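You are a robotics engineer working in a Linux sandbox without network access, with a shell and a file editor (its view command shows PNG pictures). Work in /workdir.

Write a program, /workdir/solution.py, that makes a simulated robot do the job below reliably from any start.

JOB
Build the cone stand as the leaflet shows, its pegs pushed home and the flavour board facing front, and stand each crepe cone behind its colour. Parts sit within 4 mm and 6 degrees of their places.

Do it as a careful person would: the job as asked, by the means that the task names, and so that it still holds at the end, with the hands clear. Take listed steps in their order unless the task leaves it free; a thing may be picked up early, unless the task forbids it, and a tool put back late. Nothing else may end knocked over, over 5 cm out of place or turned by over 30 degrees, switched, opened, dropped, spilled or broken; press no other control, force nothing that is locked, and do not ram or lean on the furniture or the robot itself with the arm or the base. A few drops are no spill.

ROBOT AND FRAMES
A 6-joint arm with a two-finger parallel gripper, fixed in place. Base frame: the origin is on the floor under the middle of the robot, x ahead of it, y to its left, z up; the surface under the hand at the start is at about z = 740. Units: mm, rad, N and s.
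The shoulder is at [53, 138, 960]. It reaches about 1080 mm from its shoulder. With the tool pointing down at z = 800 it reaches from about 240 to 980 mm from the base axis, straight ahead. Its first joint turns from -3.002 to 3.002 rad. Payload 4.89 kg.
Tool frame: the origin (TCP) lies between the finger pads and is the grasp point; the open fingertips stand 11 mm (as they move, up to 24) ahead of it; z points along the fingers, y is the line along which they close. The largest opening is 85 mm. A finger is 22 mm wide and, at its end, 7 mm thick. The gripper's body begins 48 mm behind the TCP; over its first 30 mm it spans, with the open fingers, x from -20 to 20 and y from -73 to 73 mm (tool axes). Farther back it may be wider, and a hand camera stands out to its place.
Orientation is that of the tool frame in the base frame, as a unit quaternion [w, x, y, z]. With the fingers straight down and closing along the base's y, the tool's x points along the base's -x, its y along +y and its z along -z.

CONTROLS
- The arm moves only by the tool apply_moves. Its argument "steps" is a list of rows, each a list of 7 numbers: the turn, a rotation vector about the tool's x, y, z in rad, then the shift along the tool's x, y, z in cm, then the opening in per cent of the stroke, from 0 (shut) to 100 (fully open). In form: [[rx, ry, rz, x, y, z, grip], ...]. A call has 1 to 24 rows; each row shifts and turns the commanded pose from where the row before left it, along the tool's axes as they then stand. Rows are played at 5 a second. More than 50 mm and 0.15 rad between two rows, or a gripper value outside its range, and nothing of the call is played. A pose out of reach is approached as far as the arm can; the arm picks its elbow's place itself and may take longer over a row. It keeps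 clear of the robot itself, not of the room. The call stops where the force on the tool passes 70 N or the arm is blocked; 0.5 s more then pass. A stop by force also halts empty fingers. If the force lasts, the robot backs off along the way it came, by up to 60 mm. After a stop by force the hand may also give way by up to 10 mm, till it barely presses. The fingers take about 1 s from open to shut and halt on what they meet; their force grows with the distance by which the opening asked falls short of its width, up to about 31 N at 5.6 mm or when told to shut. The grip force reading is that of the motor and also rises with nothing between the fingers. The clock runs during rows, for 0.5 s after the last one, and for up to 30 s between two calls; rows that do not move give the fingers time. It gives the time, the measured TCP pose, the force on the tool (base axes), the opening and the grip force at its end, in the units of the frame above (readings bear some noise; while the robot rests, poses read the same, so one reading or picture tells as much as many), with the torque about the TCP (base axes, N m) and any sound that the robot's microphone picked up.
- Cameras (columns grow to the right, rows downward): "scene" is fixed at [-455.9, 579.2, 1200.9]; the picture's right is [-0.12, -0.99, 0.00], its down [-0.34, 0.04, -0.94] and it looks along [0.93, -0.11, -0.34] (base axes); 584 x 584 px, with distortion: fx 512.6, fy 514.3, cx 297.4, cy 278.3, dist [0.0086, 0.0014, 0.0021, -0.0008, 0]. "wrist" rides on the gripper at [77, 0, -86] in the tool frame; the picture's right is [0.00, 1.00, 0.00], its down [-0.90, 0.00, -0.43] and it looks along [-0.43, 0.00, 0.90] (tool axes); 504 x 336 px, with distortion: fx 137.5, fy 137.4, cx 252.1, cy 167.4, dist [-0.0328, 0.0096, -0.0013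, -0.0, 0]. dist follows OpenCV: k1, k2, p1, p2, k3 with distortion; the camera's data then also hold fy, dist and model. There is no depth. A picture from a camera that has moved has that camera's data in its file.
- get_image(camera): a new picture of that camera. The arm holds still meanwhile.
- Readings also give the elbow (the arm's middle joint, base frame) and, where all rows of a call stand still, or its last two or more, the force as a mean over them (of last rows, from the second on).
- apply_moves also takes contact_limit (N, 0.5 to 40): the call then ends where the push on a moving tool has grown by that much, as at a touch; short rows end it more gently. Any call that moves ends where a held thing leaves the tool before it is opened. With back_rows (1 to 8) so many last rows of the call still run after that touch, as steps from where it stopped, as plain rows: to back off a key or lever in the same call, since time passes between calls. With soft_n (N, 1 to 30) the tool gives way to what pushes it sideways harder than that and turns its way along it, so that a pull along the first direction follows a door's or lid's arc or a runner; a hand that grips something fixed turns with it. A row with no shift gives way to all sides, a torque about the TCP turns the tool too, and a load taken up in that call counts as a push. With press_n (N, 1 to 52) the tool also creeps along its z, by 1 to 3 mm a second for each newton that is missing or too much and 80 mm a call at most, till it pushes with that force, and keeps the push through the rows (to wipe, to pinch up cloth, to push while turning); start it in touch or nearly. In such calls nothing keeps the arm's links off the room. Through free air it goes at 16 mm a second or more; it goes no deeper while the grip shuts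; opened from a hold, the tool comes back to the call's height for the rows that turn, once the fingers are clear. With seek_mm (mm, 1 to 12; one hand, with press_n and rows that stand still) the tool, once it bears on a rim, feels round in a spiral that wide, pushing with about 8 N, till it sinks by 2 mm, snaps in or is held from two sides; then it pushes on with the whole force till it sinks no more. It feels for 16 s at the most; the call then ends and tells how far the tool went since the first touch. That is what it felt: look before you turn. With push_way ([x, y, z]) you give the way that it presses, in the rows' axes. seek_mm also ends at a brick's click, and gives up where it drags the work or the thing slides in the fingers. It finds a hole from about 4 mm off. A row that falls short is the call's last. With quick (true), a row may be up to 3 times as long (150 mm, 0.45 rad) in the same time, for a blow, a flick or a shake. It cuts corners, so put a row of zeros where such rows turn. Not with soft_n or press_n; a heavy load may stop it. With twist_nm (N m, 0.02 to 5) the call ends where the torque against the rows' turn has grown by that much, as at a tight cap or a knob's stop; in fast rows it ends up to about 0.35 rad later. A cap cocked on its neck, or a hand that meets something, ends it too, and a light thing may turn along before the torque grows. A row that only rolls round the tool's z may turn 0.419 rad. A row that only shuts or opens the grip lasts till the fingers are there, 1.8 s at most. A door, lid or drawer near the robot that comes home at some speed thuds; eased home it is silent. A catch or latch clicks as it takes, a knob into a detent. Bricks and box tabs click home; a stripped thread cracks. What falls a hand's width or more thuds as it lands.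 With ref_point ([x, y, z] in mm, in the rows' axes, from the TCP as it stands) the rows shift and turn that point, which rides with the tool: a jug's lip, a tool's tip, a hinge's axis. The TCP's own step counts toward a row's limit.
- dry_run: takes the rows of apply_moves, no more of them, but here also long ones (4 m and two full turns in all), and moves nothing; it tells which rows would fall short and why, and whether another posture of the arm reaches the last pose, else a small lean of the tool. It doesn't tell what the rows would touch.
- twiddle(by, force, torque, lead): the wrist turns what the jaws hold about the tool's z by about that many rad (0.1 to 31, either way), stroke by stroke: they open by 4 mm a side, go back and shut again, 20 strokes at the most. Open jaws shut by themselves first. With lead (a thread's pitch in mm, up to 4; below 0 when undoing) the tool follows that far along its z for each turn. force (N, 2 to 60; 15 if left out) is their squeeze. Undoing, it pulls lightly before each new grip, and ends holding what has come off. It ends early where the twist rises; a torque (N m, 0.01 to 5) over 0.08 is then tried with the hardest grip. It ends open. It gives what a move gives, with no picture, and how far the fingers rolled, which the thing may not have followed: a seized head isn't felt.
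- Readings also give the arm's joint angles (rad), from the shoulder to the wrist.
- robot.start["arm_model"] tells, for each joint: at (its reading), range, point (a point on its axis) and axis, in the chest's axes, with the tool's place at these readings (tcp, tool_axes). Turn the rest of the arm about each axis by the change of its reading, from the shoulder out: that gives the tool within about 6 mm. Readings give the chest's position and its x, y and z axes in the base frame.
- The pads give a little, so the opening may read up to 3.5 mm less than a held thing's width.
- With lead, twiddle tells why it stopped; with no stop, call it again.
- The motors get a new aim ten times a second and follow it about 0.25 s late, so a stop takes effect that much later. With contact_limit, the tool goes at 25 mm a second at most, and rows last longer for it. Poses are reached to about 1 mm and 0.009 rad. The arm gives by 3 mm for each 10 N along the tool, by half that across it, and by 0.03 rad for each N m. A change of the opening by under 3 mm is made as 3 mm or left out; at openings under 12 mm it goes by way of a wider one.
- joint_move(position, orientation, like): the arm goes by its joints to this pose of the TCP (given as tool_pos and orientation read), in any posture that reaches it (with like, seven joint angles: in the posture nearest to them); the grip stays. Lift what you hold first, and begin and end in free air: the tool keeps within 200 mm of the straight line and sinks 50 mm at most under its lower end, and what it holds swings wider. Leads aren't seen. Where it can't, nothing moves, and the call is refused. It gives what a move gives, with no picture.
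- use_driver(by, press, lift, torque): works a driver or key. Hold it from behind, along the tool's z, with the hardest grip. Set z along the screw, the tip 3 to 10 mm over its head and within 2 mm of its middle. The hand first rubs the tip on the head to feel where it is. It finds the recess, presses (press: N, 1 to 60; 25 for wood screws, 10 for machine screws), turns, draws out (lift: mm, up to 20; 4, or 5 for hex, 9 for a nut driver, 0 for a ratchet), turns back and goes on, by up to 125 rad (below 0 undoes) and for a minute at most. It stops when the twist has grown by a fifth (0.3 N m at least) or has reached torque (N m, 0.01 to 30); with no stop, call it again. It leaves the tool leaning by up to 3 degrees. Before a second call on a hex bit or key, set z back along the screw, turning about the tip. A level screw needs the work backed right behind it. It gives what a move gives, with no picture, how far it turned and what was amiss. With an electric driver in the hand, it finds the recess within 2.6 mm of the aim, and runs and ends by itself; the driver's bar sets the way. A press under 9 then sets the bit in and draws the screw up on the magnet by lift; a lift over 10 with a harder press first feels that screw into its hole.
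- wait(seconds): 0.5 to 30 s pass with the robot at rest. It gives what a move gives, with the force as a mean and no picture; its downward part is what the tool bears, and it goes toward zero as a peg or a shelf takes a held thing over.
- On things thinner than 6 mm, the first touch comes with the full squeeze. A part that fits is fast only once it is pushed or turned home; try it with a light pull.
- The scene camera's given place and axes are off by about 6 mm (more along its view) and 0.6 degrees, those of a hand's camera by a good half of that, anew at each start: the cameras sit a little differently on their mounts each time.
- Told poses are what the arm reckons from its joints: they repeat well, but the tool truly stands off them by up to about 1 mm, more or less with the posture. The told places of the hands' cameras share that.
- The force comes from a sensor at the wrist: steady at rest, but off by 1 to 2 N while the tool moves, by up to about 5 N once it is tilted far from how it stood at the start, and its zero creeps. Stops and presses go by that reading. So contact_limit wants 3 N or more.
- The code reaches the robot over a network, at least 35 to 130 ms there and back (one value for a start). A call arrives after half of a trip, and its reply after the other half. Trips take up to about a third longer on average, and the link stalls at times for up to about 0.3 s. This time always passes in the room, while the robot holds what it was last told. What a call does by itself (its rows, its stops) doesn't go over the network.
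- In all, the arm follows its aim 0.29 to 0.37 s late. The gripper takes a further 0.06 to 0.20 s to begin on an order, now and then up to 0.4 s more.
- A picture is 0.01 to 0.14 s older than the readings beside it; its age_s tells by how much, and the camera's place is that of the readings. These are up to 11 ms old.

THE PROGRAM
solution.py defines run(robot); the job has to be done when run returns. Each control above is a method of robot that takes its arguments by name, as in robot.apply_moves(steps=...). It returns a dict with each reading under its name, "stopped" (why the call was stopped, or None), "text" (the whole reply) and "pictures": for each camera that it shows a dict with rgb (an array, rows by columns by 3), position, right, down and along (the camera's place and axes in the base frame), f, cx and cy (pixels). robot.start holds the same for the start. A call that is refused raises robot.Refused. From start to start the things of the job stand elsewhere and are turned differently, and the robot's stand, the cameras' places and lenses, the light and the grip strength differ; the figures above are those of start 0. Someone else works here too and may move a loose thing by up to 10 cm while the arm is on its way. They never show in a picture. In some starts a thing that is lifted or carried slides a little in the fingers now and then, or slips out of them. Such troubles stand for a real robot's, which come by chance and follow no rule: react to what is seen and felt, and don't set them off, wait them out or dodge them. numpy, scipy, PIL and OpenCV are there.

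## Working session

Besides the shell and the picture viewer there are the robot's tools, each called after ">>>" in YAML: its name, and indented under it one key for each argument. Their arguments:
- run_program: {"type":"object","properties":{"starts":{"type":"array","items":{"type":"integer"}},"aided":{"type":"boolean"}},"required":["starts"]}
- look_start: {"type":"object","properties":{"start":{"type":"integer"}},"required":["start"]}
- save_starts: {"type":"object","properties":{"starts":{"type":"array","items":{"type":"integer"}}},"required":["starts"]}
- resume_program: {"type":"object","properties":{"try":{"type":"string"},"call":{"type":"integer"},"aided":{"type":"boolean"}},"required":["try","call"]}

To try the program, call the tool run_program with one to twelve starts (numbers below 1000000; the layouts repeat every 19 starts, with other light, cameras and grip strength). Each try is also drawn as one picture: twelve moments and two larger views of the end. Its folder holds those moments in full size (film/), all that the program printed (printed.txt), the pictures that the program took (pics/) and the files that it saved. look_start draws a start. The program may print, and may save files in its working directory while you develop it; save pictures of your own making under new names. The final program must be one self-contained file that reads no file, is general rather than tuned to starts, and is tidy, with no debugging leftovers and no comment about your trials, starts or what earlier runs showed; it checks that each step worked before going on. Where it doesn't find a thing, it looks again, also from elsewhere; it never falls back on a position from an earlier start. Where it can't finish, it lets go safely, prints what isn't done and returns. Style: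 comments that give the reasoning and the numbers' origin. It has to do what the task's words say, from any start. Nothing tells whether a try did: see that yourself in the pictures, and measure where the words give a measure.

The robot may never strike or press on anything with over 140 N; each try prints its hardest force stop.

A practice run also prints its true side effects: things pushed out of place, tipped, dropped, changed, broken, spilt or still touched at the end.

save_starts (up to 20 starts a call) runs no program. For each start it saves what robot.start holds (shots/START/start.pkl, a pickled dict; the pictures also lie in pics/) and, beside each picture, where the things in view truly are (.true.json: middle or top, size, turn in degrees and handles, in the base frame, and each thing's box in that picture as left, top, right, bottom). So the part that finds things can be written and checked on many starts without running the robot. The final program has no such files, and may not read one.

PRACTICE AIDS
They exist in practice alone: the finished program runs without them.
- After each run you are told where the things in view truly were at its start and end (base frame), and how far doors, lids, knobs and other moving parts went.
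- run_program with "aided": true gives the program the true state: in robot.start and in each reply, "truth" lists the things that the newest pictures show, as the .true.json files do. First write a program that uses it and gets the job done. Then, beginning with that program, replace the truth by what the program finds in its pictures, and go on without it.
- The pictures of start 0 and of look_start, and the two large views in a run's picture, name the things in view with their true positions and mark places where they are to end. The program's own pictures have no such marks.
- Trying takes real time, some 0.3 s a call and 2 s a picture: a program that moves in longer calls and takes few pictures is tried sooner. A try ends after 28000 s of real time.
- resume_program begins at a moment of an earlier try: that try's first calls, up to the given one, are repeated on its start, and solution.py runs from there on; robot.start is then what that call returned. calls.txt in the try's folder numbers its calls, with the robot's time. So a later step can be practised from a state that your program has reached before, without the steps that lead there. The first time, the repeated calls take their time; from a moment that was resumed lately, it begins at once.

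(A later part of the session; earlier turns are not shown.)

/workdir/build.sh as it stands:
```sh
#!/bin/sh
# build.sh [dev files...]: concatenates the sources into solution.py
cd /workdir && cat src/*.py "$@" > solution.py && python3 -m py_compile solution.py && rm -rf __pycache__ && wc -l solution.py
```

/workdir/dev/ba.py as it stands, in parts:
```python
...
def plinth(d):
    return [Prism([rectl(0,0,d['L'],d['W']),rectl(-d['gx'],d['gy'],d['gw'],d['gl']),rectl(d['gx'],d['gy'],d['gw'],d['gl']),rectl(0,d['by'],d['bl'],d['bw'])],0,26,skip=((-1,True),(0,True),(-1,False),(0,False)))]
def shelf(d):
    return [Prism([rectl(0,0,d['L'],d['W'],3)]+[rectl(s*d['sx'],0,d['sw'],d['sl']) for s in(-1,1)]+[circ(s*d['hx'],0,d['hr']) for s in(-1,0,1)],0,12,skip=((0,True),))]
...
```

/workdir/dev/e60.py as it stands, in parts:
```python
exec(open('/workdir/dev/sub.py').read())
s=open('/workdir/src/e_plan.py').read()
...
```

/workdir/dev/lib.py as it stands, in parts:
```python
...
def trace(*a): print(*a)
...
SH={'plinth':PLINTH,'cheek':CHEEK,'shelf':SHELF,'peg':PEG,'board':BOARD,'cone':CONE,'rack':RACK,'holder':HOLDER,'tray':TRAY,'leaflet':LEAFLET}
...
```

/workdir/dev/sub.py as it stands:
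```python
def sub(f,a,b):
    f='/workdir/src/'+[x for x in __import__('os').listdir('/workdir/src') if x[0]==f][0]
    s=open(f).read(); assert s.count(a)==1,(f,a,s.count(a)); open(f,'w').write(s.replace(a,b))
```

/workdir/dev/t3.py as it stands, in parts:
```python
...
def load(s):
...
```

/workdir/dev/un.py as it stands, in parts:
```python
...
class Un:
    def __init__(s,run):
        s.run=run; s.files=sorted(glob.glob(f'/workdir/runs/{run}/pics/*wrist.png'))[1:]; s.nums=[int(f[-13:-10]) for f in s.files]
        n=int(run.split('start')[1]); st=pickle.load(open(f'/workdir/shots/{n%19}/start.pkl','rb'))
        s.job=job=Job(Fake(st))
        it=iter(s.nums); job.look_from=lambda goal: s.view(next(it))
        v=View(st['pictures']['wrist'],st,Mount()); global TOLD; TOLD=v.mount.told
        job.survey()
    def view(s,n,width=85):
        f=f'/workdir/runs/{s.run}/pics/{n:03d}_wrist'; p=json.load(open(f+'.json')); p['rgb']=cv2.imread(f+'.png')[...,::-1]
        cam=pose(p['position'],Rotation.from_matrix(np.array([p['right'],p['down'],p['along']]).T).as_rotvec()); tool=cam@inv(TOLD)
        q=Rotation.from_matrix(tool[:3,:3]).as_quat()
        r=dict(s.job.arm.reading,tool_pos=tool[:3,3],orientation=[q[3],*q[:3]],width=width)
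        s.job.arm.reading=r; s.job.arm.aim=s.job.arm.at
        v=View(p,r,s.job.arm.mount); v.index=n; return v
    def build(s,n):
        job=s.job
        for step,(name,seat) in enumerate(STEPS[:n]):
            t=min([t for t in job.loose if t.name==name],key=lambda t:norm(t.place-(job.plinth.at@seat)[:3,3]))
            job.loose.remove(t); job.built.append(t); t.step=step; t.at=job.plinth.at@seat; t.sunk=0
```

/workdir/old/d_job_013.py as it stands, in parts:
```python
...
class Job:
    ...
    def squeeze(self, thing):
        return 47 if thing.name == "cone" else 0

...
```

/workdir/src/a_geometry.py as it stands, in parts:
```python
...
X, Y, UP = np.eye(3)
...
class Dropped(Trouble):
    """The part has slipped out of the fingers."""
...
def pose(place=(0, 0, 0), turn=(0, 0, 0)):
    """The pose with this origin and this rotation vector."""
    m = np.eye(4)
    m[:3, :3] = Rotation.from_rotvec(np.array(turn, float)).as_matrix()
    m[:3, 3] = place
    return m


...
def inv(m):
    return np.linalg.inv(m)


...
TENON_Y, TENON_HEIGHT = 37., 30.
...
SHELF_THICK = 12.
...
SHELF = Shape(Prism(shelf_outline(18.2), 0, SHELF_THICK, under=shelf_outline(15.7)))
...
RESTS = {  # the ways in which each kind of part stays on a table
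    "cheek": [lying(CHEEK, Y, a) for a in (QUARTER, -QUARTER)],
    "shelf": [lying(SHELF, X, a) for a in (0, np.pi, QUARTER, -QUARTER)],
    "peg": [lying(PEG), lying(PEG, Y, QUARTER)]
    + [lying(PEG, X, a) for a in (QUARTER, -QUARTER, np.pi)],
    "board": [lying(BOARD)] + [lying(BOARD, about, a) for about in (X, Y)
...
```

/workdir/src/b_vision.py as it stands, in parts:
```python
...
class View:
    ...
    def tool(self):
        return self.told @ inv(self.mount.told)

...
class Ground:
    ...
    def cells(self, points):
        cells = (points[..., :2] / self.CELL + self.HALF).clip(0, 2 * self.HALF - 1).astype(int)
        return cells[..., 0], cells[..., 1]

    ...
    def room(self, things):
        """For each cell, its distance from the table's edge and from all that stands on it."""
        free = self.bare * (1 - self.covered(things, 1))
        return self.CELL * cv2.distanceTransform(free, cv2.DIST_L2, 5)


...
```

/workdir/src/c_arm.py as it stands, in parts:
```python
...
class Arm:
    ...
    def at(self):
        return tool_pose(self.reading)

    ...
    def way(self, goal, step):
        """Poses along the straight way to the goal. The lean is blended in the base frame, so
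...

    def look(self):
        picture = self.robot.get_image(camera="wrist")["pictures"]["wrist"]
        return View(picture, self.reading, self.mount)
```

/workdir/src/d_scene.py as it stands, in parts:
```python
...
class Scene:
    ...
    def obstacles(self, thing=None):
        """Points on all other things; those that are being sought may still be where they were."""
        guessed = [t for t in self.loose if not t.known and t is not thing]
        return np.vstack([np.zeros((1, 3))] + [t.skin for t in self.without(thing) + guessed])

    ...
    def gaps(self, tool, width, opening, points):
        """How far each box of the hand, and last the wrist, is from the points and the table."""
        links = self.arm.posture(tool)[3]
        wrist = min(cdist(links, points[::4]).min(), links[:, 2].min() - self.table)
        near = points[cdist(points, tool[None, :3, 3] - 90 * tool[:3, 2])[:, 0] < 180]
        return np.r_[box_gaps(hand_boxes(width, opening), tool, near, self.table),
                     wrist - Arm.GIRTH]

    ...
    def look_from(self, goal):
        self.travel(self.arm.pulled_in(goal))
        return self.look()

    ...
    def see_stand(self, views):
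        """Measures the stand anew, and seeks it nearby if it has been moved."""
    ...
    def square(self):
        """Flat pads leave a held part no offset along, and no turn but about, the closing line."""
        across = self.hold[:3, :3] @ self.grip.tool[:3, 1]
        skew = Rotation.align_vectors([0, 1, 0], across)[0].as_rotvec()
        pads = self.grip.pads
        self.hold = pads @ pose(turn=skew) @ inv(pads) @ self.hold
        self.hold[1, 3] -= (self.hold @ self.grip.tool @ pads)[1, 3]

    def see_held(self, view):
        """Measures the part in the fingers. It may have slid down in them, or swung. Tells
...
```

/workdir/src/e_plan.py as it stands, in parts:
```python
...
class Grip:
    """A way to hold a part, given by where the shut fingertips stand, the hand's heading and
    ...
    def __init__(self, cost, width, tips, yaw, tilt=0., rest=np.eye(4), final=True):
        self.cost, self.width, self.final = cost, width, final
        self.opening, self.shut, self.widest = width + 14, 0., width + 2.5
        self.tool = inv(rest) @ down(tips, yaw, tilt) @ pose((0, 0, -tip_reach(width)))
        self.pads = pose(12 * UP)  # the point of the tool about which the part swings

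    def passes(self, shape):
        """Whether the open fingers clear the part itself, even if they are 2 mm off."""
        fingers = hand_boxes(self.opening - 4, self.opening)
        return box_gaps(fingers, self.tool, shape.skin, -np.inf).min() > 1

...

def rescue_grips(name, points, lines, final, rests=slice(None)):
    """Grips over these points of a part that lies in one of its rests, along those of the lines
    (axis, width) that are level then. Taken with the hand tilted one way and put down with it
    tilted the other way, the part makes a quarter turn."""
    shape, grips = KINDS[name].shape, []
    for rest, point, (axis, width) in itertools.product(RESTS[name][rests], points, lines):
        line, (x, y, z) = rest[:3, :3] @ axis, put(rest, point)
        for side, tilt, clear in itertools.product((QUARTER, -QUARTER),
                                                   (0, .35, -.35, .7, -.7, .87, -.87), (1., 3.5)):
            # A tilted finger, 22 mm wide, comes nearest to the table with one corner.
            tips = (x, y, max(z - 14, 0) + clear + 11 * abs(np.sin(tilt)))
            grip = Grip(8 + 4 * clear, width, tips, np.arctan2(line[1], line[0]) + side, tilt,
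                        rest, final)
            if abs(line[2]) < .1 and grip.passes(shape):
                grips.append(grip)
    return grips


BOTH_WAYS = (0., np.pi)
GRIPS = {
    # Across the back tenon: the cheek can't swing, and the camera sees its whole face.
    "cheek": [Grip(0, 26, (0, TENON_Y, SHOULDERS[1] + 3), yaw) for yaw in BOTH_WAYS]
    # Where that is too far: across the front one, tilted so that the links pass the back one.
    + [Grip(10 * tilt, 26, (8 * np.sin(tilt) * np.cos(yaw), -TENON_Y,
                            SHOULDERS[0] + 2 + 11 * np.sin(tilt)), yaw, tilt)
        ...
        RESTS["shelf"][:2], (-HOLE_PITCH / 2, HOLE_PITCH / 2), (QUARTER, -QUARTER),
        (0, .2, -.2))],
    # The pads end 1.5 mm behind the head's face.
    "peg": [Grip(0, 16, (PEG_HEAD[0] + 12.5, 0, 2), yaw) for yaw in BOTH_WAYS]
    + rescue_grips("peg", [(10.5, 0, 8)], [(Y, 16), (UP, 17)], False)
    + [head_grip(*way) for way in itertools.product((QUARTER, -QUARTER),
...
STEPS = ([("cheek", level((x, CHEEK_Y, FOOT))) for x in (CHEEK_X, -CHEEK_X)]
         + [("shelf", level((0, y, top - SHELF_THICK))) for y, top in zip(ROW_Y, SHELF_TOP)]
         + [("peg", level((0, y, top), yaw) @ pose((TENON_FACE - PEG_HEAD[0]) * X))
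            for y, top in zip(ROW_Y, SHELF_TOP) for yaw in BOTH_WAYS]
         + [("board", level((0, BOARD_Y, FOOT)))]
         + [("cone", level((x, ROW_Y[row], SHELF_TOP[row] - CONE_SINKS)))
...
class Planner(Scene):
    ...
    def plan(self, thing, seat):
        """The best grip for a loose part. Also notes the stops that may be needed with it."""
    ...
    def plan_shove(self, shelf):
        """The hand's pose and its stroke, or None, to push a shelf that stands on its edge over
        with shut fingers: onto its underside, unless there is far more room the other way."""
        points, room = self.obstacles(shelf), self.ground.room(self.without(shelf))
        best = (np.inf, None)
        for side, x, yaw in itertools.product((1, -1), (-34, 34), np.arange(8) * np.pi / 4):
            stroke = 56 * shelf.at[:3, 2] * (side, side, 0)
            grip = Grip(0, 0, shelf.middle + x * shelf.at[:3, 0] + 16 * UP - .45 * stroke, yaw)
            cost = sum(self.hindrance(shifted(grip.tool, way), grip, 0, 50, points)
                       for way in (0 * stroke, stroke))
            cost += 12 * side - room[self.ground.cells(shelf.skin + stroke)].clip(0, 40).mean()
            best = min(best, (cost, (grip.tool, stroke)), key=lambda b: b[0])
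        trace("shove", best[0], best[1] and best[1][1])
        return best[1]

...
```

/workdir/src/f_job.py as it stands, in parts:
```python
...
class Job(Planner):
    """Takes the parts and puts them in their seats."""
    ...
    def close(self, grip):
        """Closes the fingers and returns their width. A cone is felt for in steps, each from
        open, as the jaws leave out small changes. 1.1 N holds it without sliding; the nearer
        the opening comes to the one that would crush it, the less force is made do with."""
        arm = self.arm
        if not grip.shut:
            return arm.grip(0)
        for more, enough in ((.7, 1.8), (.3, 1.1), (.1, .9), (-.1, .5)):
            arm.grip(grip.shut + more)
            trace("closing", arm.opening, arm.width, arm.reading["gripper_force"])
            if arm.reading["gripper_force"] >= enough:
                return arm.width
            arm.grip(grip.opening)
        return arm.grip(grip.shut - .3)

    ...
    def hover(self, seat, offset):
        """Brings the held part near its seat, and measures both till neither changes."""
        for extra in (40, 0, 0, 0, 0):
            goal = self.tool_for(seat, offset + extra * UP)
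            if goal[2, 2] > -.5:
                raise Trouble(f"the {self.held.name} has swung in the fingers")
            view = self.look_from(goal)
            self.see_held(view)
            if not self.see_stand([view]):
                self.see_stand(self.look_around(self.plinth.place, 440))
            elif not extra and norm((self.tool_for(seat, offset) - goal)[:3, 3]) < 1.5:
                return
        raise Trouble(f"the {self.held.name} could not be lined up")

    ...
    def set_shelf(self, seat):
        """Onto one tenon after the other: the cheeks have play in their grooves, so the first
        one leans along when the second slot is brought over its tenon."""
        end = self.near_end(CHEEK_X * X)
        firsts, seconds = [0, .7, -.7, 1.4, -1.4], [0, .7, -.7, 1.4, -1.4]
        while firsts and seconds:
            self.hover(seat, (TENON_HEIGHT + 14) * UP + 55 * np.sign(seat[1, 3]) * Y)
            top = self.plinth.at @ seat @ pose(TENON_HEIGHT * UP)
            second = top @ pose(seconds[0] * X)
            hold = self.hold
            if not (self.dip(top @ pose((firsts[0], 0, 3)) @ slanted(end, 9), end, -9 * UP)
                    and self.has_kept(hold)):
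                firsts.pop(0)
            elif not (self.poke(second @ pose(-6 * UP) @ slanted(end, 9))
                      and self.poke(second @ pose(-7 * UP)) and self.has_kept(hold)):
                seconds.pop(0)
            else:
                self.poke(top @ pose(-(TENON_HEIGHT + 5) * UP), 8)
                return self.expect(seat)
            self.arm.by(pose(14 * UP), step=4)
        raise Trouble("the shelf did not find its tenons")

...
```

```bash
cd /workdir && cat > dev/e61.py <<'E'
exec(open('/workdir/dev/sub.py').read())
sub('c','''    def look(self):
        picture''','''    def squeeze(self):
        """The grip force, as a mean: a single reading is off by about 0.3 N."""
        forces = []
        for _ in range(5):
            self.grip(self.opening)
            forces.append(self.reading["gripper_force"])
        return np.mean(forces)

    def look(self):
        picture''')
sub('f','''        open, as the jaws leave out small changes. 1.1 N holds it without sliding; the nearer
        the opening comes to the one that would crush it, the less force is made do with."""''',
'''        open, as the jaws leave out small changes. It slides under 0.9 N and is crushed from
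        about 3 N on, and a step of 0.2 mm adds up to 1 N."""''')
sub('f','''        for more, enough in ((.7, 1.8), (.3, 1.1), (.1, .9), (-.1, .5)):
            arm.grip(grip.shut + more)
            trace("closing", arm.opening, arm.width, arm.reading["gripper_force"])
            if arm.reading["gripper_force"] >= enough:
                return arm.width
''','''        for more, enough in ((.7, 1.5), (.3, 1.2), (.1, 1.2), (-.1, 1.)):
            arm.grip(grip.shut + more)
            force = arm.squeeze()
            trace("closing", arm.opening, arm.width, force)
            if force >= enough:
                return arm.width
''')
sub('f','''            view = self.look_from(goal)
            self.see_held(view)
''','''            view = self.look_from(goal)
            if not self.see_held(view) and self.held.name == "cone":
                raise Dropped("the cone is no longer in the fingers")
''')
sub('f','''            self.hover(seat, (TENON_HEIGHT + 14) * UP + 55 * np.sign(seat[1, 3]) * Y)
''','''            # In front of the tenons, so that they show: behind them, a shelf that slipped
            # would fall into the narrow gap before the leaflet.
            self.hover(seat, (TENON_HEIGHT + 14) * UP - 55 * Y)
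''')
sub('e','''        self.pads = pose(12 * UP)  # the point of the tool about which the part swings
''','''        self.pads = pose(12 * UP)  # the point of the tool about which the part swings
        self.across = self.tool[:3, 1]  # the normal of the faces that the pads meet
''')
sub('d','''self.hold[:3, :3] @ self.grip.tool[:3, 1]''','''self.hold[:3, :3] @ self.grip.across''')
sub('e','''def rescue_grips(''','''def edge_grip(x, yaw, lean):
    """A shelf that stands on its edge or leans on something, by the faces of its upper 22 mm.
    Fingers that come out of line with them open wider, and set it upright as they close."""
    grip = Grip(20 + abs(x) / 5 + 15 * abs(lean), SHELF_THICK, (x, 0, 56 - 22), yaw, 0,
                RESTS["shelf"][2], final=False)
    grip.tool = grip.tool @ grip.pads @ pose(turn=lean * X) @ inv(grip.pads)
    grip.opening += 38 * lean ** 2
    return grip


def rescue_grips(''')
sub('e','''        (0, .2, -.2))],
''','''        (0, .2, -.2))]
    + [edge_grip(*way) for way in itertools.product((-34, 34, -96, 96), BOTH_WAYS,
                                                    (0, .35, -.35, .7, -.7))],
''')
sub('e','''        with shut fingers: onto its underside, unless there is far more room the other way."""''',
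'''        with shut fingers onto bare table: its underside down, if there is room that way."""''')
sub('e','''            cost += 12 * side - room[self.ground.cells(shelf.skin + stroke)].clip(0, 40).mean()
            best = min(best, (cost, (grip.tool, stroke)), key=lambda b: b[0])
''','''            spare = room[self.ground.cells(shelf.skin + stroke)].clip(0, 40)
            if (spare > 0).mean() > .75:
                best = min(best, (cost + 12 * side - spare.mean(), (grip.tool, stroke)),
                           key=lambda b: b[0])
''')
E
python3 dev/e61.py; grep -n "def room" -A14 src/b_vision.py
cat > dev/u2.py <<'E'
exec(open('/workdir/dev/un.py').read())
_t=trace; trace=lambda *a:None
U=Un('063_start1021'); job=U.job; U.build(3); trace=_t
sh=[t for t in job.loose if t.name=='shelf'][0]; sh.at=pickle.load(open('dev/u1.pkl','rb'))
for g in GRIPS['shelf'][-40:-30]: print(g.passes(SHELF), g.opening, end=' ')
t=time.time(); g=job.plan(sh,STEPS[3][1]); print(time.time()-t, g.opening, inv(job.plinth.at)@sh.at@g.tool, job.gaps(sh.at@g.tool,g.width,g.opening,job.obstacles(sh)))
print(job.plan_shove(sh))
E
cat > dev/u3.py <<'E'
exec(open('/workdir/dev/un.py').read())
_t=trace; trace=lambda *a:None
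U=Un('063_start1014'); job=U.job; U.build(14); trace=_t
c=[t for t in job.loose if t.name=='cone'][0]; job.loose.remove(c); g=min(GRIPS['cone'],key=lambda g:g.cost)
job.held,job.grip,job.hold=c,g,inv(g.tool)
for n in (610,614,616,619,651):
    v=U.view(n,49.5); c.at=v.tool@job.hold; print(n,job.see_held(v))
E
python3 dev/u2.py > /tmp/u2.txt & python3 dev/u3.py; wait; cat /tmp/u2.txt
```

```text
456:    def room(self, things):
457-        """For each cell, its distance from the table's edge and from all that stands on it."""
458-        free = self.bare * (1 - self.covered(things, 1))
459-        return self.CELL * cv2.distanceTransform(free, cv2.DIST_L2, 5)
460-
461-
462-MATERIALS = {"plinth": "walnut", "cheek": "wood", "shelf": "wood", "peg": "blue",
463-             "board": "white", "rack": "wood", "holder": "wood", "tray": "white"}
464-
465-
466-def novelty(view, name, things, ground):
467-    """For each pixel, how likely a part of this kind lies along its ray: 1 where the bare table
468-    should be seen and isn't, 0 where it is seen, and a half where nothing can be told."""
469-    layers, rays = view.colours(), view.rays()
470-    reach = (view.eye[2] - ground.height) / (-rays[..., 2:]).clip(.05)
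held 0.9475103672582412 [ 0.79  0.18 18.34] [-0.    0.03  0.  ] [ 0.79  0.18 18.34]
610 True
held 0.4487285089643403 [-0.   -0.14  0.  ] [ 0.  0. -0.] [ 0.79  0.   18.34]
614 False
held -0.02775022722611259 [-0. -0.  0.] [-0. -0.  0.] [ 0.79 -0.   18.34]
616 False
held 0.4399063584783581 [-0. -0.  0.] [-0. -0. -0.] [ 0.79 -0.   18.34]
619 False
held -0.12105301439526536 [-0. -0.  0.] [-0. -0. -0.] [ 0.79 -0.   18.34]
651 False
True 26.0 True 30.655 True 30.655 True 44.62 True 44.62 True 26.0 True 30.655 True 30.655 True 44.62 True 44.62 plan shelf 1109.8366159494135 37.3 [-0.03  0.02 -1.  ] 64
11.7117280960083 44.62 [[-1.    0.03  0.03 30.15]
 [ 0.03  1.    0.02 92.4 ]
 [-0.03  0.02 -1.   56.72]
 [ 0.    0.    0.    1.  ]] [ 5.47 11.35 29.38 23.   16.96 41.67 22.47 30.81 95.65]
shove inf None
None
```

>>> save_starts:
  starts: [1021]

```text
shots/1021: start.pkl, pics/000_scene.true.json, pics/000_wrist.true.json
```

```bash
cd /workdir && sed -i "s|st=pickle.load(open(f'/workdir/shots/{n%19}/start.pkl','rb'))|st=pickle.load(open((glob.glob(f'/workdir/shots/{n}/start.pkl')+[f'/workdir/shots/{n%19}/start.pkl'])[0],'rb'))|" dev/un.py && cat > dev/u4.py <<'E'
exec(open('/workdir/dev/un.py').read())
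import base64
_t=trace; trace=lambda *a:None
U=Un('063_start1021'); job=U.job; U.build(3)
sh=[t for t in job.loose if t.name=='shelf'][0]; sh.at=pickle.load(open('dev/u1.pkl','rb')); sh.known=False
job.see_stand([U.view(n) for n in (169,171,173,176)]); del job.look_from
def _plain(r): return {k: x for k, x in r.items() if k not in ('truth', 'pictures')}
def _enc(x):
    if isinstance(x, Thing): return ('T', {k: v for k, v in x.__dict__.items() if k != 'shape'}, [k for k, v in SH.items() if v is x.shape][0])
    if isinstance(x, list): return [_enc(y) for y in x]
    return None if isinstance(x, Grip) else x
a=job.arm
p=dict(tag='x',call=148,view=0,start=_plain(a.robot.start),mount=dict(a.mount.__dict__),aim=a.aim,opening=85.,reading=_plain(a.reading),job={k:_enc(v) for k,v in job.__dict__.items() if k not in ('arm','ground','layovers')},bare=(job.ground.height,np.packbits(job.ground.bare)))
open('/workdir/dev/state.py','w').write('\nSTATE = pickle.loads(base64.b64decode(%r))\n'%base64.b64encode(pickle.dumps(p))+'''
_i2 = Job.__init__
def __init__(self, robot):
    _i2(self, robot); self.arm.reading = robot.r.start; self.arm.aim = self.arm.at
Job.__init__ = __init__
_open = Job.open_steps
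Job.open_steps = lambda self: [s for s in _open(self) if s < 4]
Job.ATTEMPTS = 6
''')
E
python3 dev/u4.py && ./build.sh dev/hook.py dev/state.py; ls shots/1021
```

```text
2578 solution.py
pics
start.pkl
```

>>> resume_program:
  try: "063_start1021"
  call: 148
  aided: true

```text
start 1021: the program ran to its end; ended at 698 s after 161 calls; force stops 0; side effects: none; picture: runs/065_start1021/film.png
truly, at the start (base frame, mm): stand plinth middle [535.0, 371.0, 753.0], turned -35.0 degrees; stand cheek middle [374.0, 584.0, 825.0], turned -41.0 degrees; stand cheek middle [416.0, 547.0, 825.0], turned -41.0 degrees; cone shelf middle [260.0, 369.0, 746.0], turned -36.0 degrees; locking peg middle [249.0, 509.0, 748.0], turned 35.0 degrees; locking peg middle [655.0, -10.0, 748.0], turned -111.0 degrees; red crepe cone middle [789.0, 215.0, 814.0], turned -44.0 degrees; yellow crepe cone middle [788.0, 109.0, 814.0], turned -44.0 degrees; brown crepe cone middle [683.0, 212.0, 814.0], turned -44.0 degrees; cone shelf middle [497.0, 156.0, 746.0], turned -53.0 degrees; locking peg middle [167.0, 539.0, 748.0], turned 151.0 degrees; locking peg middle [758.0, 11.0, 748.0], turned -176.0 degrees; red crepe cone middle [842.0, 163.0, 814.0], turned -44.0 degrees; yellow crepe cone middle [735.0, 161.0, 814.0], turned -44.0 degrees; brown crepe cone middle [736.0, 267.0, 814.0], turned -44.0 degrees; flavour board middle [285.0, 644.0, 773.0], turned 40.0 degrees
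truly, at the end (base frame, mm): stand plinth middle [535.0, 371.0, 753.0], turned -35.0 degrees; stand cheek middle [449.0, 444.0, 829.0], turned -35.0 degrees; stand cheek middle [632.0, 314.0, 829.0], turned -35.0 degrees; cone shelf middle [562.0, 410.0, 886.0], turned 145.0 degrees; locking peg middle [249.0, 509.0, 748.0], turned 35.0 degrees; locking peg middle [655.0, -10.0, 748.0], turned -111.0 degrees; red crepe cone middle [789.0, 215.0, 814.0], turned -44.0 degrees; yellow crepe cone middle [788.0, 109.0, 814.0], turned -44.0 degrees; brown crepe cone middle [683.0, 212.0, 814.0], turned -44.0 degrees; cone shelf middle [520.0, 349.0, 846.0], turned 145.0 degrees; locking peg middle [167.0, 539.0, 748.0], turned 151.0 degrees; locking peg middle [758.0, 11.0, 748.0], turned -176.0 degrees; red crepe cone middle [842.0, 163.0, 814.0], turned -44.0 degrees; yellow crepe cone middle [735.0, 161.0, 814.0], turned -44.0 degrees; brown crepe cone middle [736.0, 267.0, 814.0], turned -44.0 degrees; flavour board middle [285.0, 644.0, 773.0], turned 40.0 degrees
Setback: the part slipped out of the fingers.
The stand is built and filled.
built 4 cpu 116 seen 15 worst shelf 0.5 cheek 1.1 board 393.7 peg 380.2 cone 301.3 tilt 0 bbbbbb FLIPPED 3444.13 0.66|DROPPED shelf the part slipped out of the fingers [529.6 365.9 950.4]
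```

```bash
cd /workdir; cut -c1-190 runs/065_start1021/trace.txt | grep -v "^#[0-9]* *$" | head -90
```

```text
== point 0 shelf call 148 t 281.00
searching shelf [593.8 460.4 770.0]
#0 #1 #2 #3 stand 0.87 [-0.210 -0.270 -0.175] 0.001
locate shelf [88.7 85.2 593.5 460.3 770.1 0.0 0.8 -0.7] [66.8 91.5 588.5 454.3 764.1 -0.0 -1.0 0.3] [70.5 87.3 596.4 462.7 774.6 -0.0 -0.9 -0.5]
#4 #5 #6 #7 stand 0.86 [0.360 -0.230 -0.085] -0.000
locate shelf [87.3 86.1 593.6 460.2 770.0 0.0 0.8 -0.7] [73.2 90.7 588.8 454.4 763.1 -0.0 1.0 0.3] [73.9 85.9 597.3 462.9 778.2 -0.0 -0.9 -0.4]
FLIPPED 3444.13 0.66
found [593.6 460.2 770.0] [0.0 -0.8 0.7] truth (594.00 459.00 770.00) 49
plan shelf 1109.84 37.30 [-0.0 0.0 -1.0] 64
#8 spot shelf 0.96 [0.107 0.148 0.000]
face 2412.47 0.66
#9 spot shelf 0.93 [0.083 0.408 0.000]
face 2279.53 0.66
gripped 12.50 41.20 [2.4 2.6 5.2]
lifted 12.00 [2.3 2.4 -2.8]
#10 held 0.97 [0.1 0.4 0.9] [0.000 0.041 -0.003] [0.6 0.4 2.2]
#11 held 0.98 [-0.3 0.3 3.5] [0.000 -0.086 0.005] [0.0 0.7 5.8]
poke False -9.10 [0.6 0.1 -0.7] [0.000 0.030 -0.020]
== point 1 shelf call 188 t 388.70
searching shelf [511.9 167.5 769.1]
#12 #13 #14 #15 stand 0.91 [0.7 1.0 -0.0] -0.004
locate shelf [94.0 82.9 512.2 169.3 768.2 0.0 1.0 0.0] [90.1 82.7 512.2 169.2 767.6 -0.0 1.0 0.0]
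#16 #17 #18 #19 stand 0.91 [0.224 -0.015 0.131] -0.000
locate shelf [91.2 84.9 512.2 169.2 768.2 0.0 -1.0 0.0] [93.1 82.2 512.2 169.2 768.2 0.0 1.0 0.0] [93.1 82.1 512.2 169.2 768.2 0.0 -1.0 0.0]
face 0.000 -0.000
found [512.2 169.2 768.3] [0.0 1.0 -0.0] truth (512.00 168.00 768.00) 90
shove -46.94 [32.7 45.5 -0.0]
== point 2 shelf call 210 t 459.90
searching shelf [512.2 169.2 768.3]
#20 #21 #22 #23 stand 0.90 [-0.2 -0.0 -0.5] 0.002
locate shelf [99.1 95.1 529.3 192.7 746.2 0.0 0.0 1.0] [99.1 95.1 529.3 192.7 746.2 0.0 0.0 1.0] [99.1 95.1 529.3 192.7 746.2 0.0 0.0 1.0]
#24 #25 #26 #27 stand 0.90 [-0.082 0.158 0.142] 0.001
locate shelf [101.0 94.9 529.4 193.0 746.2 0.0 0.0 1.0] [100.9 94.9 529.3 192.9 746.2 0.0 0.0 1.0] [100.9 94.9 529.3 192.9 746.2 0.0 0.0 1.0]
face 14124.79 1.00
found [529.4 193.0 746.2] [0.0 0.0 1.0] truth (529.00 191.00 746.00) 0
plan shelf 1.56 0.000 [-0.0 0.0 -1.0] 0
#28 spot shelf 0.99 [-0.325 -0.157 0.000]
face 4784.87 1.00
#29 spot shelf 1.00 [0.146 -0.006 0.000]
face 5170.88 1.00
gripped 55.90 39.10 [0.5 0.7 1.6]
lifted 55.90 [0.8 0.4 -1.8]
#30 held 1.00 [-0.3 0.7 -0.2] [-0.000 -0.003 -0.001] [-0.2 0.7 -0.0]
#31 held 0.95 [-0.0 0.1 5.4] [0.000 -0.001 0.004] [-0.3 0.8 5.4]
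stand 0.93 [-0.9 -1.0 0.3] 0.000
stopped stopped in row 3: the held thing left the tool; the commanded pose is now the measured one
DROPPED shelf the part slipped out of the fingers [529.6 365.9 950.4]
#32 #33 #34 #35 stand 0.70 [0.471 -0.015 0.185] -0.002
sits 0.62 0.64 [0.115 -0.055 0.127] 0.014
== point 3 shelf call 250 t 566.20
searching shelf [530.2 366.4 746.5]
#36 #37 #38 #39 stand 0.67 [0.056 -0.097 -0.269] 0.001
locate shelf [91.2 59.5 532.2 369.5 882.9 -0.0 -0.2 1.0]
#40 #41 #42 #43 stand 0.71 [-0.065 0.253 0.338] -0.001
locate shelf [90.9 58.5 532.1 369.6 882.9 -0.0 -0.2 1.0] [90.9 58.5 532.1 369.6 882.9 -0.0 -0.2 1.0]
face 12269.82 0.98
found [532.1 369.6 882.9] [-0.0 -0.2 1.0] truth (532.00 368.00 883.00) 13
plan shelf 0.35 0.000 [0.0 -0.2 -1.0] 0
#44 spot shelf 0.94 [0.6 -0.0 0.0]
face 4737.49 0.98
#45 spot shelf 0.96 [0.295 -0.281 0.000]
face 5554.77 0.98
gripped 55.90 39.40 [-0.5 1.2 0.6]
lifted 55.90 [0.7 0.5 -2.0]
#46 held 0.95 [-0.4 0.7 -0.4] [0.000 -0.005 0.003] [-0.1 0.7 -0.5]
#47 held 0.95 [0.062 -0.003 -0.004] [0.000 -0.001 -0.000] [-0.0 0.7 -0.5]
stand 0.91 [-0.5 -0.5 0.4] 0.001
#48 held 0.94 [0.019 0.006 -0.029] [-0.000 -0.001 -0.000] [0.0 0.7 -0.6]
stand 0.86 [-0.121 0.197 -0.214] 0.001
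centred [-0.2 -0.5 0.0] [0.004 -0.002 0.002]
poke True -8.50 [0.0 1.4 -0.5] [-0.040 -0.060 0.000]
#49 held 0.90 [-0.050 -0.011 0.127] [-0.000 0.001 -0.000] [-0.0 0.7 -0.4]
poke True -1.50 [0.8 1.3 -0.7] [0.080 0.070 -0.030]
poke True -4.10 [0.7 1.2 -1.2] [-0.030 0.010 0.040]
#50 held 0.92 [0.004 0.004 -0.035] [0.000 -0.000 -0.000] [-0.0 0.7 -0.5]
poke False -23.10 [0.1 0.7 0.9] [-0.010 -0.150 -0.050]
after [0.399 0.191 0.404] [0.1 0.7 0.9] [-0.180 -0.050 -0.020]
#51 stand 0.91 [-0.334 0.025 0.006] -0.001
sits 0.98 0.99 [0.304 0.099 0.079] 0.004
#52 #53 #54 #55 stand 0.90 [0.7 0.5 -0.2] 0.000
sits 0.95 0.95 [0.046 -0.201 0.054] 0.003
sits 0.90 0.90 [0.022 0.237 0.120] 0.009
== point 4 end call 309 t 698.00
```

View /workdir/runs/065_start1021/film.png

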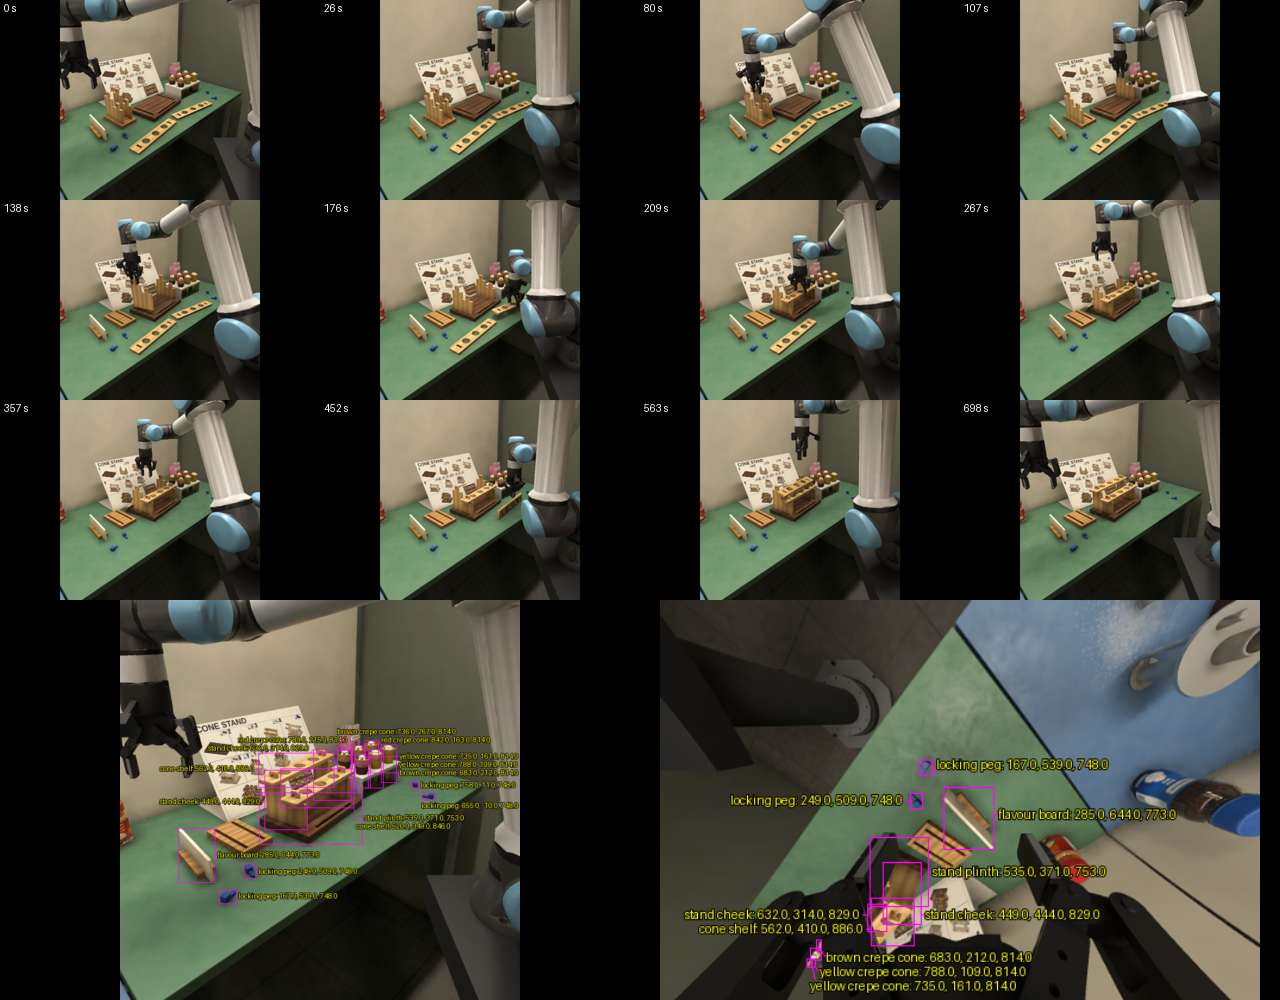

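```bash
cd /workdir
./build.sh dev/hook.py
```

```text
2568 solution.py
```

>>> run_program:
  starts: [1014,304,307,308,312,315]
  aided: true

```text
start 1014: the program ran to its end; ended at 1234 s after 739 calls; force stops 0; side effects: none; picture: runs/066_start1014/film.png
truly, at the start (base frame, mm): stand plinth middle [587.0, 358.0, 753.0], turned -45.0 degrees; stand cheek middle [363.0, 520.0, 825.0], turned -45.0 degrees; stand cheek middle [403.0, 481.0, 825.0], turned -45.0 degrees; cone shelf middle [313.0, 335.0, 746.0], turned 131.0 degrees; locking peg middle [136.0, 524.0, 748.0], turned -132.0 degrees; locking peg middle [822.0, -80.0, 748.0], turned 53.0 degrees; red crepe cone middle [835.0, 190.0, 814.0], turned -46.0 degrees; yellow crepe cone middle [832.0, 84.0, 814.0], turned -46.0 degrees; brown crepe cone middle [729.0, 191.0, 814.0], turned -46.0 degrees; cone shelf middle [554.0, 114.0, 746.0], turned -55.0 degrees; locking peg middle [214.0, 553.0, 748.0], turned -179.0 degrees; locking peg middle [736.0, 68.0, 748.0], turned 35.0 degrees; red crepe cone middle [886.0, 137.0, 814.0], turned -46.0 degrees; yellow crepe cone middle [780.0, 138.0, 814.0], turned -46.0 degrees; brown crepe cone middle [784.0, 244.0, 814.0], turned -46.0 degrees; flavour board middle [351.0, 596.0, 773.0], turned 41.0 degrees
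truly, at the end (base frame, mm): stand plinth middle [587.0, 358.0, 753.0], turned -45.0 degrees; stand cheek middle [514.0, 444.0, 829.0], turned -45.0 degrees; stand cheek middle [673.0, 286.0, 829.0], turned -45.0 degrees; cone shelf middle [620.0, 391.0, 886.0], turned -45.0 degrees; locking peg middle [538.0, 472.0, 900.0], turned 136.0 degrees; locking peg middle [701.0, 310.0, 900.0], turned -45.0 degrees; red crepe cone middle [571.0, 438.0, 886.0], turned -17.0 degrees; yellow crepe cone middle [568.0, 338.0, 846.0], turned 0.0 degrees; brown crepe cone middle [616.0, 291.0, 846.0], turned 117.0 degrees; cone shelf middle [568.0, 338.0, 846.0], turned 135.0 degrees; locking peg middle [486.0, 420.0, 860.0], turned 135.0 degrees; locking peg middle [650.0, 257.0, 860.0], turned -45.0 degrees; red crepe cone middle [519.0, 386.0, 846.0], turned 27.0 degrees; yellow crepe cone middle [620.0, 391.0, 886.0], turned -90.0 degrees; brown crepe cone middle [668.0, 343.0, 886.0], turned -90.0 degrees; flavour board middle [533.0, 304.0, 777.0], turned -45.0 degrees
The stand is built and filled.
built 15 cpu 153 seen 15 worst shelf 0.9 cheek 0.9 board 0.4 peg 1.9 cone 2.0 tilt 0 yrbyrb MOVED peg 0.91 [-94.1 -4.5 0.0]

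start 304: the program ran to its end; ended at 1561 s after 866 calls; force stops 0; side effects: none; picture: runs/066_start304/film.png
truly, at the start (base frame, mm): stand plinth middle [595.0, 458.0, 753.0], turned 132.0 degrees; stand cheek middle [383.0, 641.0, 825.0], turned -38.0 degrees; stand cheek middle [427.0, 607.0, 825.0], turned -38.0 degrees; cone shelf middle [290.0, 471.0, 746.0], turned -49.0 degrees; locking peg middle [198.0, 717.0, 748.0], turned -76.0 degrees; locking peg middle [729.0, 13.0, 748.0], turned -155.0 degrees; red crepe cone middle [841.0, 290.0, 814.0], turned -45.0 degrees; yellow crepe cone middle [840.0, 184.0, 814.0], turned -45.0 degrees; brown crepe cone middle [735.0, 289.0, 814.0], turned -45.0 degrees; cone shelf middle [583.0, 216.0, 746.0], turned -30.0 degrees; locking peg middle [285.0, 656.0, 748.0], turned 143.0 degrees; locking peg middle [750.0, 82.0, 748.0], turned -59.0 degrees; red crepe cone middle [894.0, 238.0, 814.0], turned -45.0 degrees; yellow crepe cone middle [788.0, 236.0, 814.0], turned -45.0 degrees; brown crepe cone middle [789.0, 342.0, 814.0], turned -45.0 degrees; flavour board middle [342.0, 795.0, 773.0], turned 68.0 degrees
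truly, at the end (base frame, mm): stand plinth middle [595.0, 458.0, 753.0], turned 132.0 degrees; stand cheek middle [662.0, 367.0, 829.0], turned 132.0 degrees; stand cheek middle [513.0, 534.0, 829.0], turned 132.0 degrees; cone shelf middle [560.0, 426.0, 886.0], turned -48.0 degrees; locking peg middle [483.0, 511.0, 900.0], turned 133.0 degrees; locking peg middle [636.0, 340.0, 900.0], turned -48.0 degrees; red crepe cone middle [606.0, 376.0, 886.0], turned 159.0 degrees; yellow crepe cone middle [615.0, 476.0, 846.0], turned -17.0 degrees; brown crepe cone middle [515.0, 477.0, 886.0], turned 87.0 degrees; cone shelf middle [615.0, 476.0, 846.0], turned -48.0 degrees; locking peg middle [537.0, 561.0, 860.0], turned 133.0 degrees; locking peg middle [692.0, 390.0, 860.0], turned -48.0 degrees; red crepe cone middle [660.0, 425.0, 846.0], turned -156.0 degrees; yellow crepe cone middle [560.0, 426.0, 886.0], turned 14.0 degrees; brown crepe cone middle [569.0, 526.0, 846.0], turned -66.0 degrees; cone holder middle [814.0, 263.0, 780.0], turned -45.0 degrees
Setback: the part slipped out of the fingers.
Setback: the part slipped out of the fingers.
Setback: the part slipped out of the fingers.
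Setback: the peg is no longer where it was.
Setback: the part slipped out of the fingers.
The stand is built and filled.
built 15 cpu 212 seen 15 worst shelf 0.5 cheek 1.2 board 0.5 peg 1.8 cone 1.3 tilt 1 yrbyrb DROPPED cheek the part slipped out of the fingers [609.1 380.1 1104.0]|DROPPED shelf the part slipped out of the fingers [581.9 215.4 944.5]|DROPPED shelf the part slipped out of the fingers [580.3 217.8 966.6]|TROUBLE peg the peg is no longer where it was [755.9 70.2 787.6]|DROPPED board the part slipped out of the fingers [646.4 470.5 970.6]

start 307: the program ran to its end; ended at 1172 s after 701 calls; force stops 0; side effects: none; picture: runs/066_start307/film.png
truly, at the start (base frame, mm): stand plinth middle [517.0, 368.0, 753.0], turned 131.0 degrees; stand cheek middle [333.0, 558.0, 825.0], turned -47.0 degrees; stand cheek middle [371.0, 517.0, 825.0], turned -47.0 degrees; cone shelf middle [307.0, 361.0, 746.0], turned -43.0 degrees; locking peg middle [85.0, 541.0, 748.0], turned -69.0 degrees; locking peg middle [570.0, 6.0, 748.0], turned -23.0 degrees; red crepe cone middle [819.0, 180.0, 814.0], turned -48.0 degrees; yellow crepe cone middle [813.0, 74.0, 814.0], turned -48.0 degrees; brown crepe cone middle [713.0, 183.0, 814.0], turned -48.0 degrees; cone shelf middle [537.0, 129.0, 746.0], turned -43.0 degrees; locking peg middle [193.0, 523.0, 748.0], turned 135.0 degrees; locking peg middle [681.0, 93.0, 748.0], turned -17.0 degrees; red crepe cone middle [869.0, 126.0, 814.0], turned -48.0 degrees; yellow crepe cone middle [763.0, 129.0, 814.0], turned -48.0 degrees; brown crepe cone middle [769.0, 235.0, 814.0], turned -48.0 degrees; flavour board middle [342.0, 703.0, 773.0], turned 19.0 degrees
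truly, at the end (base frame, mm): stand plinth middle [517.0, 368.0, 753.0], turned 131.0 degrees; stand cheek middle [582.0, 276.0, 829.0], turned 131.0 degrees; stand cheek middle [436.0, 446.0, 829.0], turned 131.0 degrees; cone shelf middle [537.0, 385.0, 846.0], turned -49.0 degrees; locking peg middle [405.0, 424.0, 900.0], turned 132.0 degrees; locking peg middle [556.0, 250.0, 900.0], turned -49.0 degrees; red crepe cone middle [525.0, 285.0, 886.0], turned 155.0 degrees; yellow crepe cone middle [537.0, 385.0, 846.0], turned -170.0 degrees; brown crepe cone middle [437.0, 388.0, 886.0], turned 86.0 degrees; cone shelf middle [481.0, 337.0, 886.0], turned -49.0 degrees; locking peg middle [461.0, 473.0, 860.0], turned 131.0 degrees; locking peg middle [612.0, 298.0, 860.0], turned -49.0 degrees; red crepe cone middle [582.0, 334.0, 846.0], turned -158.0 degrees; yellow crepe cone middle [481.0, 337.0, 886.0], turned 9.0 degrees; brown crepe cone middle [493.0, 436.0, 846.0], turned -68.0 degrees
The stand is built and filled.
built 15 cpu 136 seen 15 worst shelf 0.8 cheek 1.3 board 0.7 peg 1.9 cone 1.7 tilt 0 yrbyrb

start 308: the program ran to its end; ended at 1174 s after 736 calls; force stops 0; side effects: none; picture: runs/066_start308/film.png
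truly, at the start (base frame, mm): stand plinth middle [530.0, 400.0, 753.0], turned -40.0 degrees; stand cheek middle [345.0, 584.0, 825.0], turned -55.0 degrees; stand cheek middle [377.0, 538.0, 825.0], turned -55.0 degrees; cone shelf middle [283.0, 376.0, 746.0], turned -62.0 degrees; locking peg middle [144.0, 510.0, 748.0], turned 62.0 degrees; locking peg middle [649.0, -23.0, 748.0], turned 87.0 degrees; red crepe cone middle [789.0, 187.0, 814.0], turned -32.0 degrees; yellow crepe cone middle [811.0, 84.0, 814.0], turned -32.0 degrees; brown crepe cone middle [686.0, 162.0, 814.0], turned -32.0 degrees; cone shelf middle [535.0, 146.0, 746.0], turned 133.0 degrees; locking peg middle [187.0, 562.0, 748.0], turned 137.0 degrees; locking peg middle [568.0, 8.0, 748.0], turned -43.0 degrees; red crepe cone middle [851.0, 148.0, 814.0], turned -32.0 degrees; yellow crepe cone middle [748.0, 123.0, 814.0], turned -32.0 degrees; brown crepe cone middle [726.0, 227.0, 814.0], turned -32.0 degrees; flavour board middle [276.0, 666.0, 773.0], turned 14.0 degrees
truly, at the end (base frame, mm): stand plinth middle [530.0, 400.0, 753.0], turned -40.0 degrees; stand cheek middle [450.0, 479.0, 829.0], turned -40.0 degrees; stand cheek middle [622.0, 336.0, 829.0], turned -40.0 degrees; cone shelf middle [513.0, 379.0, 846.0], turned -40.0 degrees; locking peg middle [472.0, 510.0, 900.0], turned 140.0 degrees; locking peg middle [649.0, 363.0, 900.0], turned -39.0 degrees; red crepe cone middle [508.0, 480.0, 886.0], turned 5.0 degrees; yellow crepe cone middle [513.0, 379.0, 846.0], turned 95.0 degrees; brown crepe cone middle [565.0, 335.0, 846.0], turned 137.0 degrees; cone shelf middle [560.0, 436.0, 886.0], turned -40.0 degrees; locking peg middle [424.0, 452.0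, 860.0], turned 140.0 degrees; locking peg middle [602.0, 305.0, 860.0], turned -40.0 degrees; red crepe cone middle [461.0, 422.0, 846.0], turned 50.0 degrees; yellow crepe cone middle [560.0, 436.0, 886.0], turned -175.0 degrees; brown crepe cone middle [612.0, 392.0, 886.0], turned -1.0 degrees; flavour board middle [481.0, 342.0, 777.0], turned -40.0 degrees
Setback: the part slipped out of the fingers.
The stand is built and filled.
built 15 cpu 120 seen 15 worst shelf 0.5 cheek 0.9 board 0.3 peg 2.2 cone 1.5 tilt 0 yrbyrb DROPPED shelf the part slipped out of the fingers [512.6 379.6 907.4]

start 312: the program ran to its end; ended at 1062 s after 675 calls; force stops 0; side effects: none; picture: runs/066_start312/film.png
truly, at the start (base frame, mm): stand plinth middle [497.0, 416.0, 753.0], turned -51.0 degrees; stand cheek middle [291.0, 609.0, 825.0], turned -43.0 degrees; stand cheek middle [332.0, 571.0, 825.0], turned -43.0 degrees; cone shelf middle [240.0, 361.0, 746.0], turned -54.0 degrees; locking peg middle [96.0, 553.0, 748.0], turned 121.0 degrees; locking peg middle [631.0, -5.0, 748.0], turned -49.0 degrees; red crepe cone middle [700.0, 226.0, 814.0], turned -46.0 degrees; yellow crepe cone middle [697.0, 120.0, 814.0], turned -46.0 degrees; brown crepe cone middle [594.0, 226.0, 814.0], turned -46.0 degrees; cone shelf middle [482.0, 132.0, 746.0], turned -40.0 degrees; locking peg middle [123.0, 643.0, 748.0], turned 108.0 degrees; locking peg middle [691.0, 11.0, 748.0], turned -36.0 degrees; red crepe cone middle [752.0, 173.0, 814.0], turned -46.0 degrees; yellow crepe cone middle [646.0, 173.0, 814.0], turned -46.0 degrees; brown crepe cone middle [649.0, 279.0, 814.0], turned -46.0 degrees; flavour board middle [276.0, 710.0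, 773.0], turned 47.0 degrees
truly, at the end (base frame, mm): stand plinth middle [497.0, 416.0, 753.0], turned -51.0 degrees; stand cheek middle [434.0, 509.0, 829.0], turned -51.0 degrees; stand cheek middle [575.0, 335.0, 829.0], turned -51.0 degrees; cone shelf middle [476.0, 400.0, 846.0], turned 129.0 degrees; locking peg middle [404.0, 490.0, 860.0], turned 129.0 degrees; locking peg middle [549.0, 310.0, 860.0], turned -51.0 degrees; red crepe cone middle [491.0, 499.0, 886.0], turned -24.0 degrees; yellow crepe cone middle [476.0, 400.0, 846.0], turned -6.0 degrees; brown crepe cone middle [519.0, 347.0, 846.0], turned 111.0 degrees; cone shelf middle [534.0, 446.0, 886.0], turned 129.0 degrees; locking peg middle [462.0, 535.0, 900.0], turned 129.0 degrees; locking peg middle [607.0, 356.0, 900.0], turned -51.0 degrees; red crepe cone middle [434.0, 453.0, 846.0], turned 21.0 degrees; yellow crepe cone middle [534.0, 446.0, 886.0], turned -96.0 degrees; brown crepe cone middle [577.0, 394.0, 886.0], turned 173.0 degrees; flavour board middle [438.0, 368.0, 777.0], turned -51.0 degrees
The stand is built and filled.
built 15 cpu 110 seen 15 worst shelf 1.0 cheek 0.4 board 0.2 peg 2.3 cone 1.8 tilt 0 yrbyrb

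start 315: the program ran to its end; ended at 1088 s after 666 calls; force stops 0; side effects: none; picture: runs/066_start315/film.png
truly, at the start (base frame, mm): stand plinth middle [574.0, 579.0, 753.0], turned -42.0 degrees; stand cheek middle [381.0, 744.0, 825.0], turned -55.0 degrees; stand cheek middle [413.0, 698.0, 825.0], turned -55.0 degrees; cone shelf middle [333.0, 513.0, 746.0], turned -48.0 degrees; locking peg middle [151.0, 769.0, 748.0], turned 75.0 degrees; locking peg middle [773.0, 136.0, 748.0], turned -17.0 degrees; red crepe cone middle [784.0, 378.0, 814.0], turned -46.0 degrees; yellow crepe cone middle [781.0, 272.0, 814.0], turned -46.0 degrees; brown crepe cone middle [678.0, 378.0, 814.0], turned -46.0 degrees; cone shelf middle [583.0, 292.0, 746.0], turned -50.0 degrees; locking peg middle [164.0, 670.0, 748.0], turned 150.0 degrees; red crepe cone middle [836.0, 325.0, 814.0], turned -46.0 degrees; yellow crepe cone middle [730.0, 325.0, 814.0], turned -46.0 degrees; brown crepe cone middle [733.0, 431.0, 814.0], turned -46.0 degrees; flavour board middle [331.0, 839.0, 773.0], turned 17.0 degrees; grooved block middle [397.0, 721.0, 750.0], turned -55.0 degrees
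truly, at the end (base frame, mm): stand plinth middle [574.0, 579.0, 753.0], turned -42.0 degrees; stand cheek middle [499.0, 662.0, 829.0], turned -43.0 degrees; stand cheek middle [664.0, 511.0, 829.0], turned -42.0 degrees; cone shelf middle [557.0, 560.0, 846.0], turned 137.0 degrees; locking peg middle [522.0, 692.0, 900.0], turned 137.0 degrees; locking peg middle [692.0, 535.0, 900.0], turned -42.0 degrees; red crepe cone middle [557.0, 660.0, 886.0], turned -15.0 degrees; yellow crepe cone middle [557.0, 560.0, 846.0], turned 2.0 degrees; brown crepe cone middle [607.0, 514.0, 846.0], turned 122.0 degrees; cone shelf middle [607.0, 614.0, 886.0], turned 137.0 degrees; locking peg middle [471.0, 637.0, 860.0], turned 138.0 degrees; locking peg middle [642.0, 481.0, 860.0], turned -43.0 degrees; red crepe cone middle [507.0, 606.0, 846.0], turned 29.0 degrees; yellow crepe cone middle [607.0, 614.0, 886.0], turned -88.0 degrees; brown crepe cone middle [657.0, 568.0, 886.0], turned -88.0 degrees; flavour board middle [523.0, 523.0, 777.0], turned -42.0 degrees
The stand is built and filled.
built 15 cpu 112 seen 15 worst shelf 1.5 cheek 1.7 board 0.5 peg 3.1 cone 2.5 tilt 0 yrbyrb
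```

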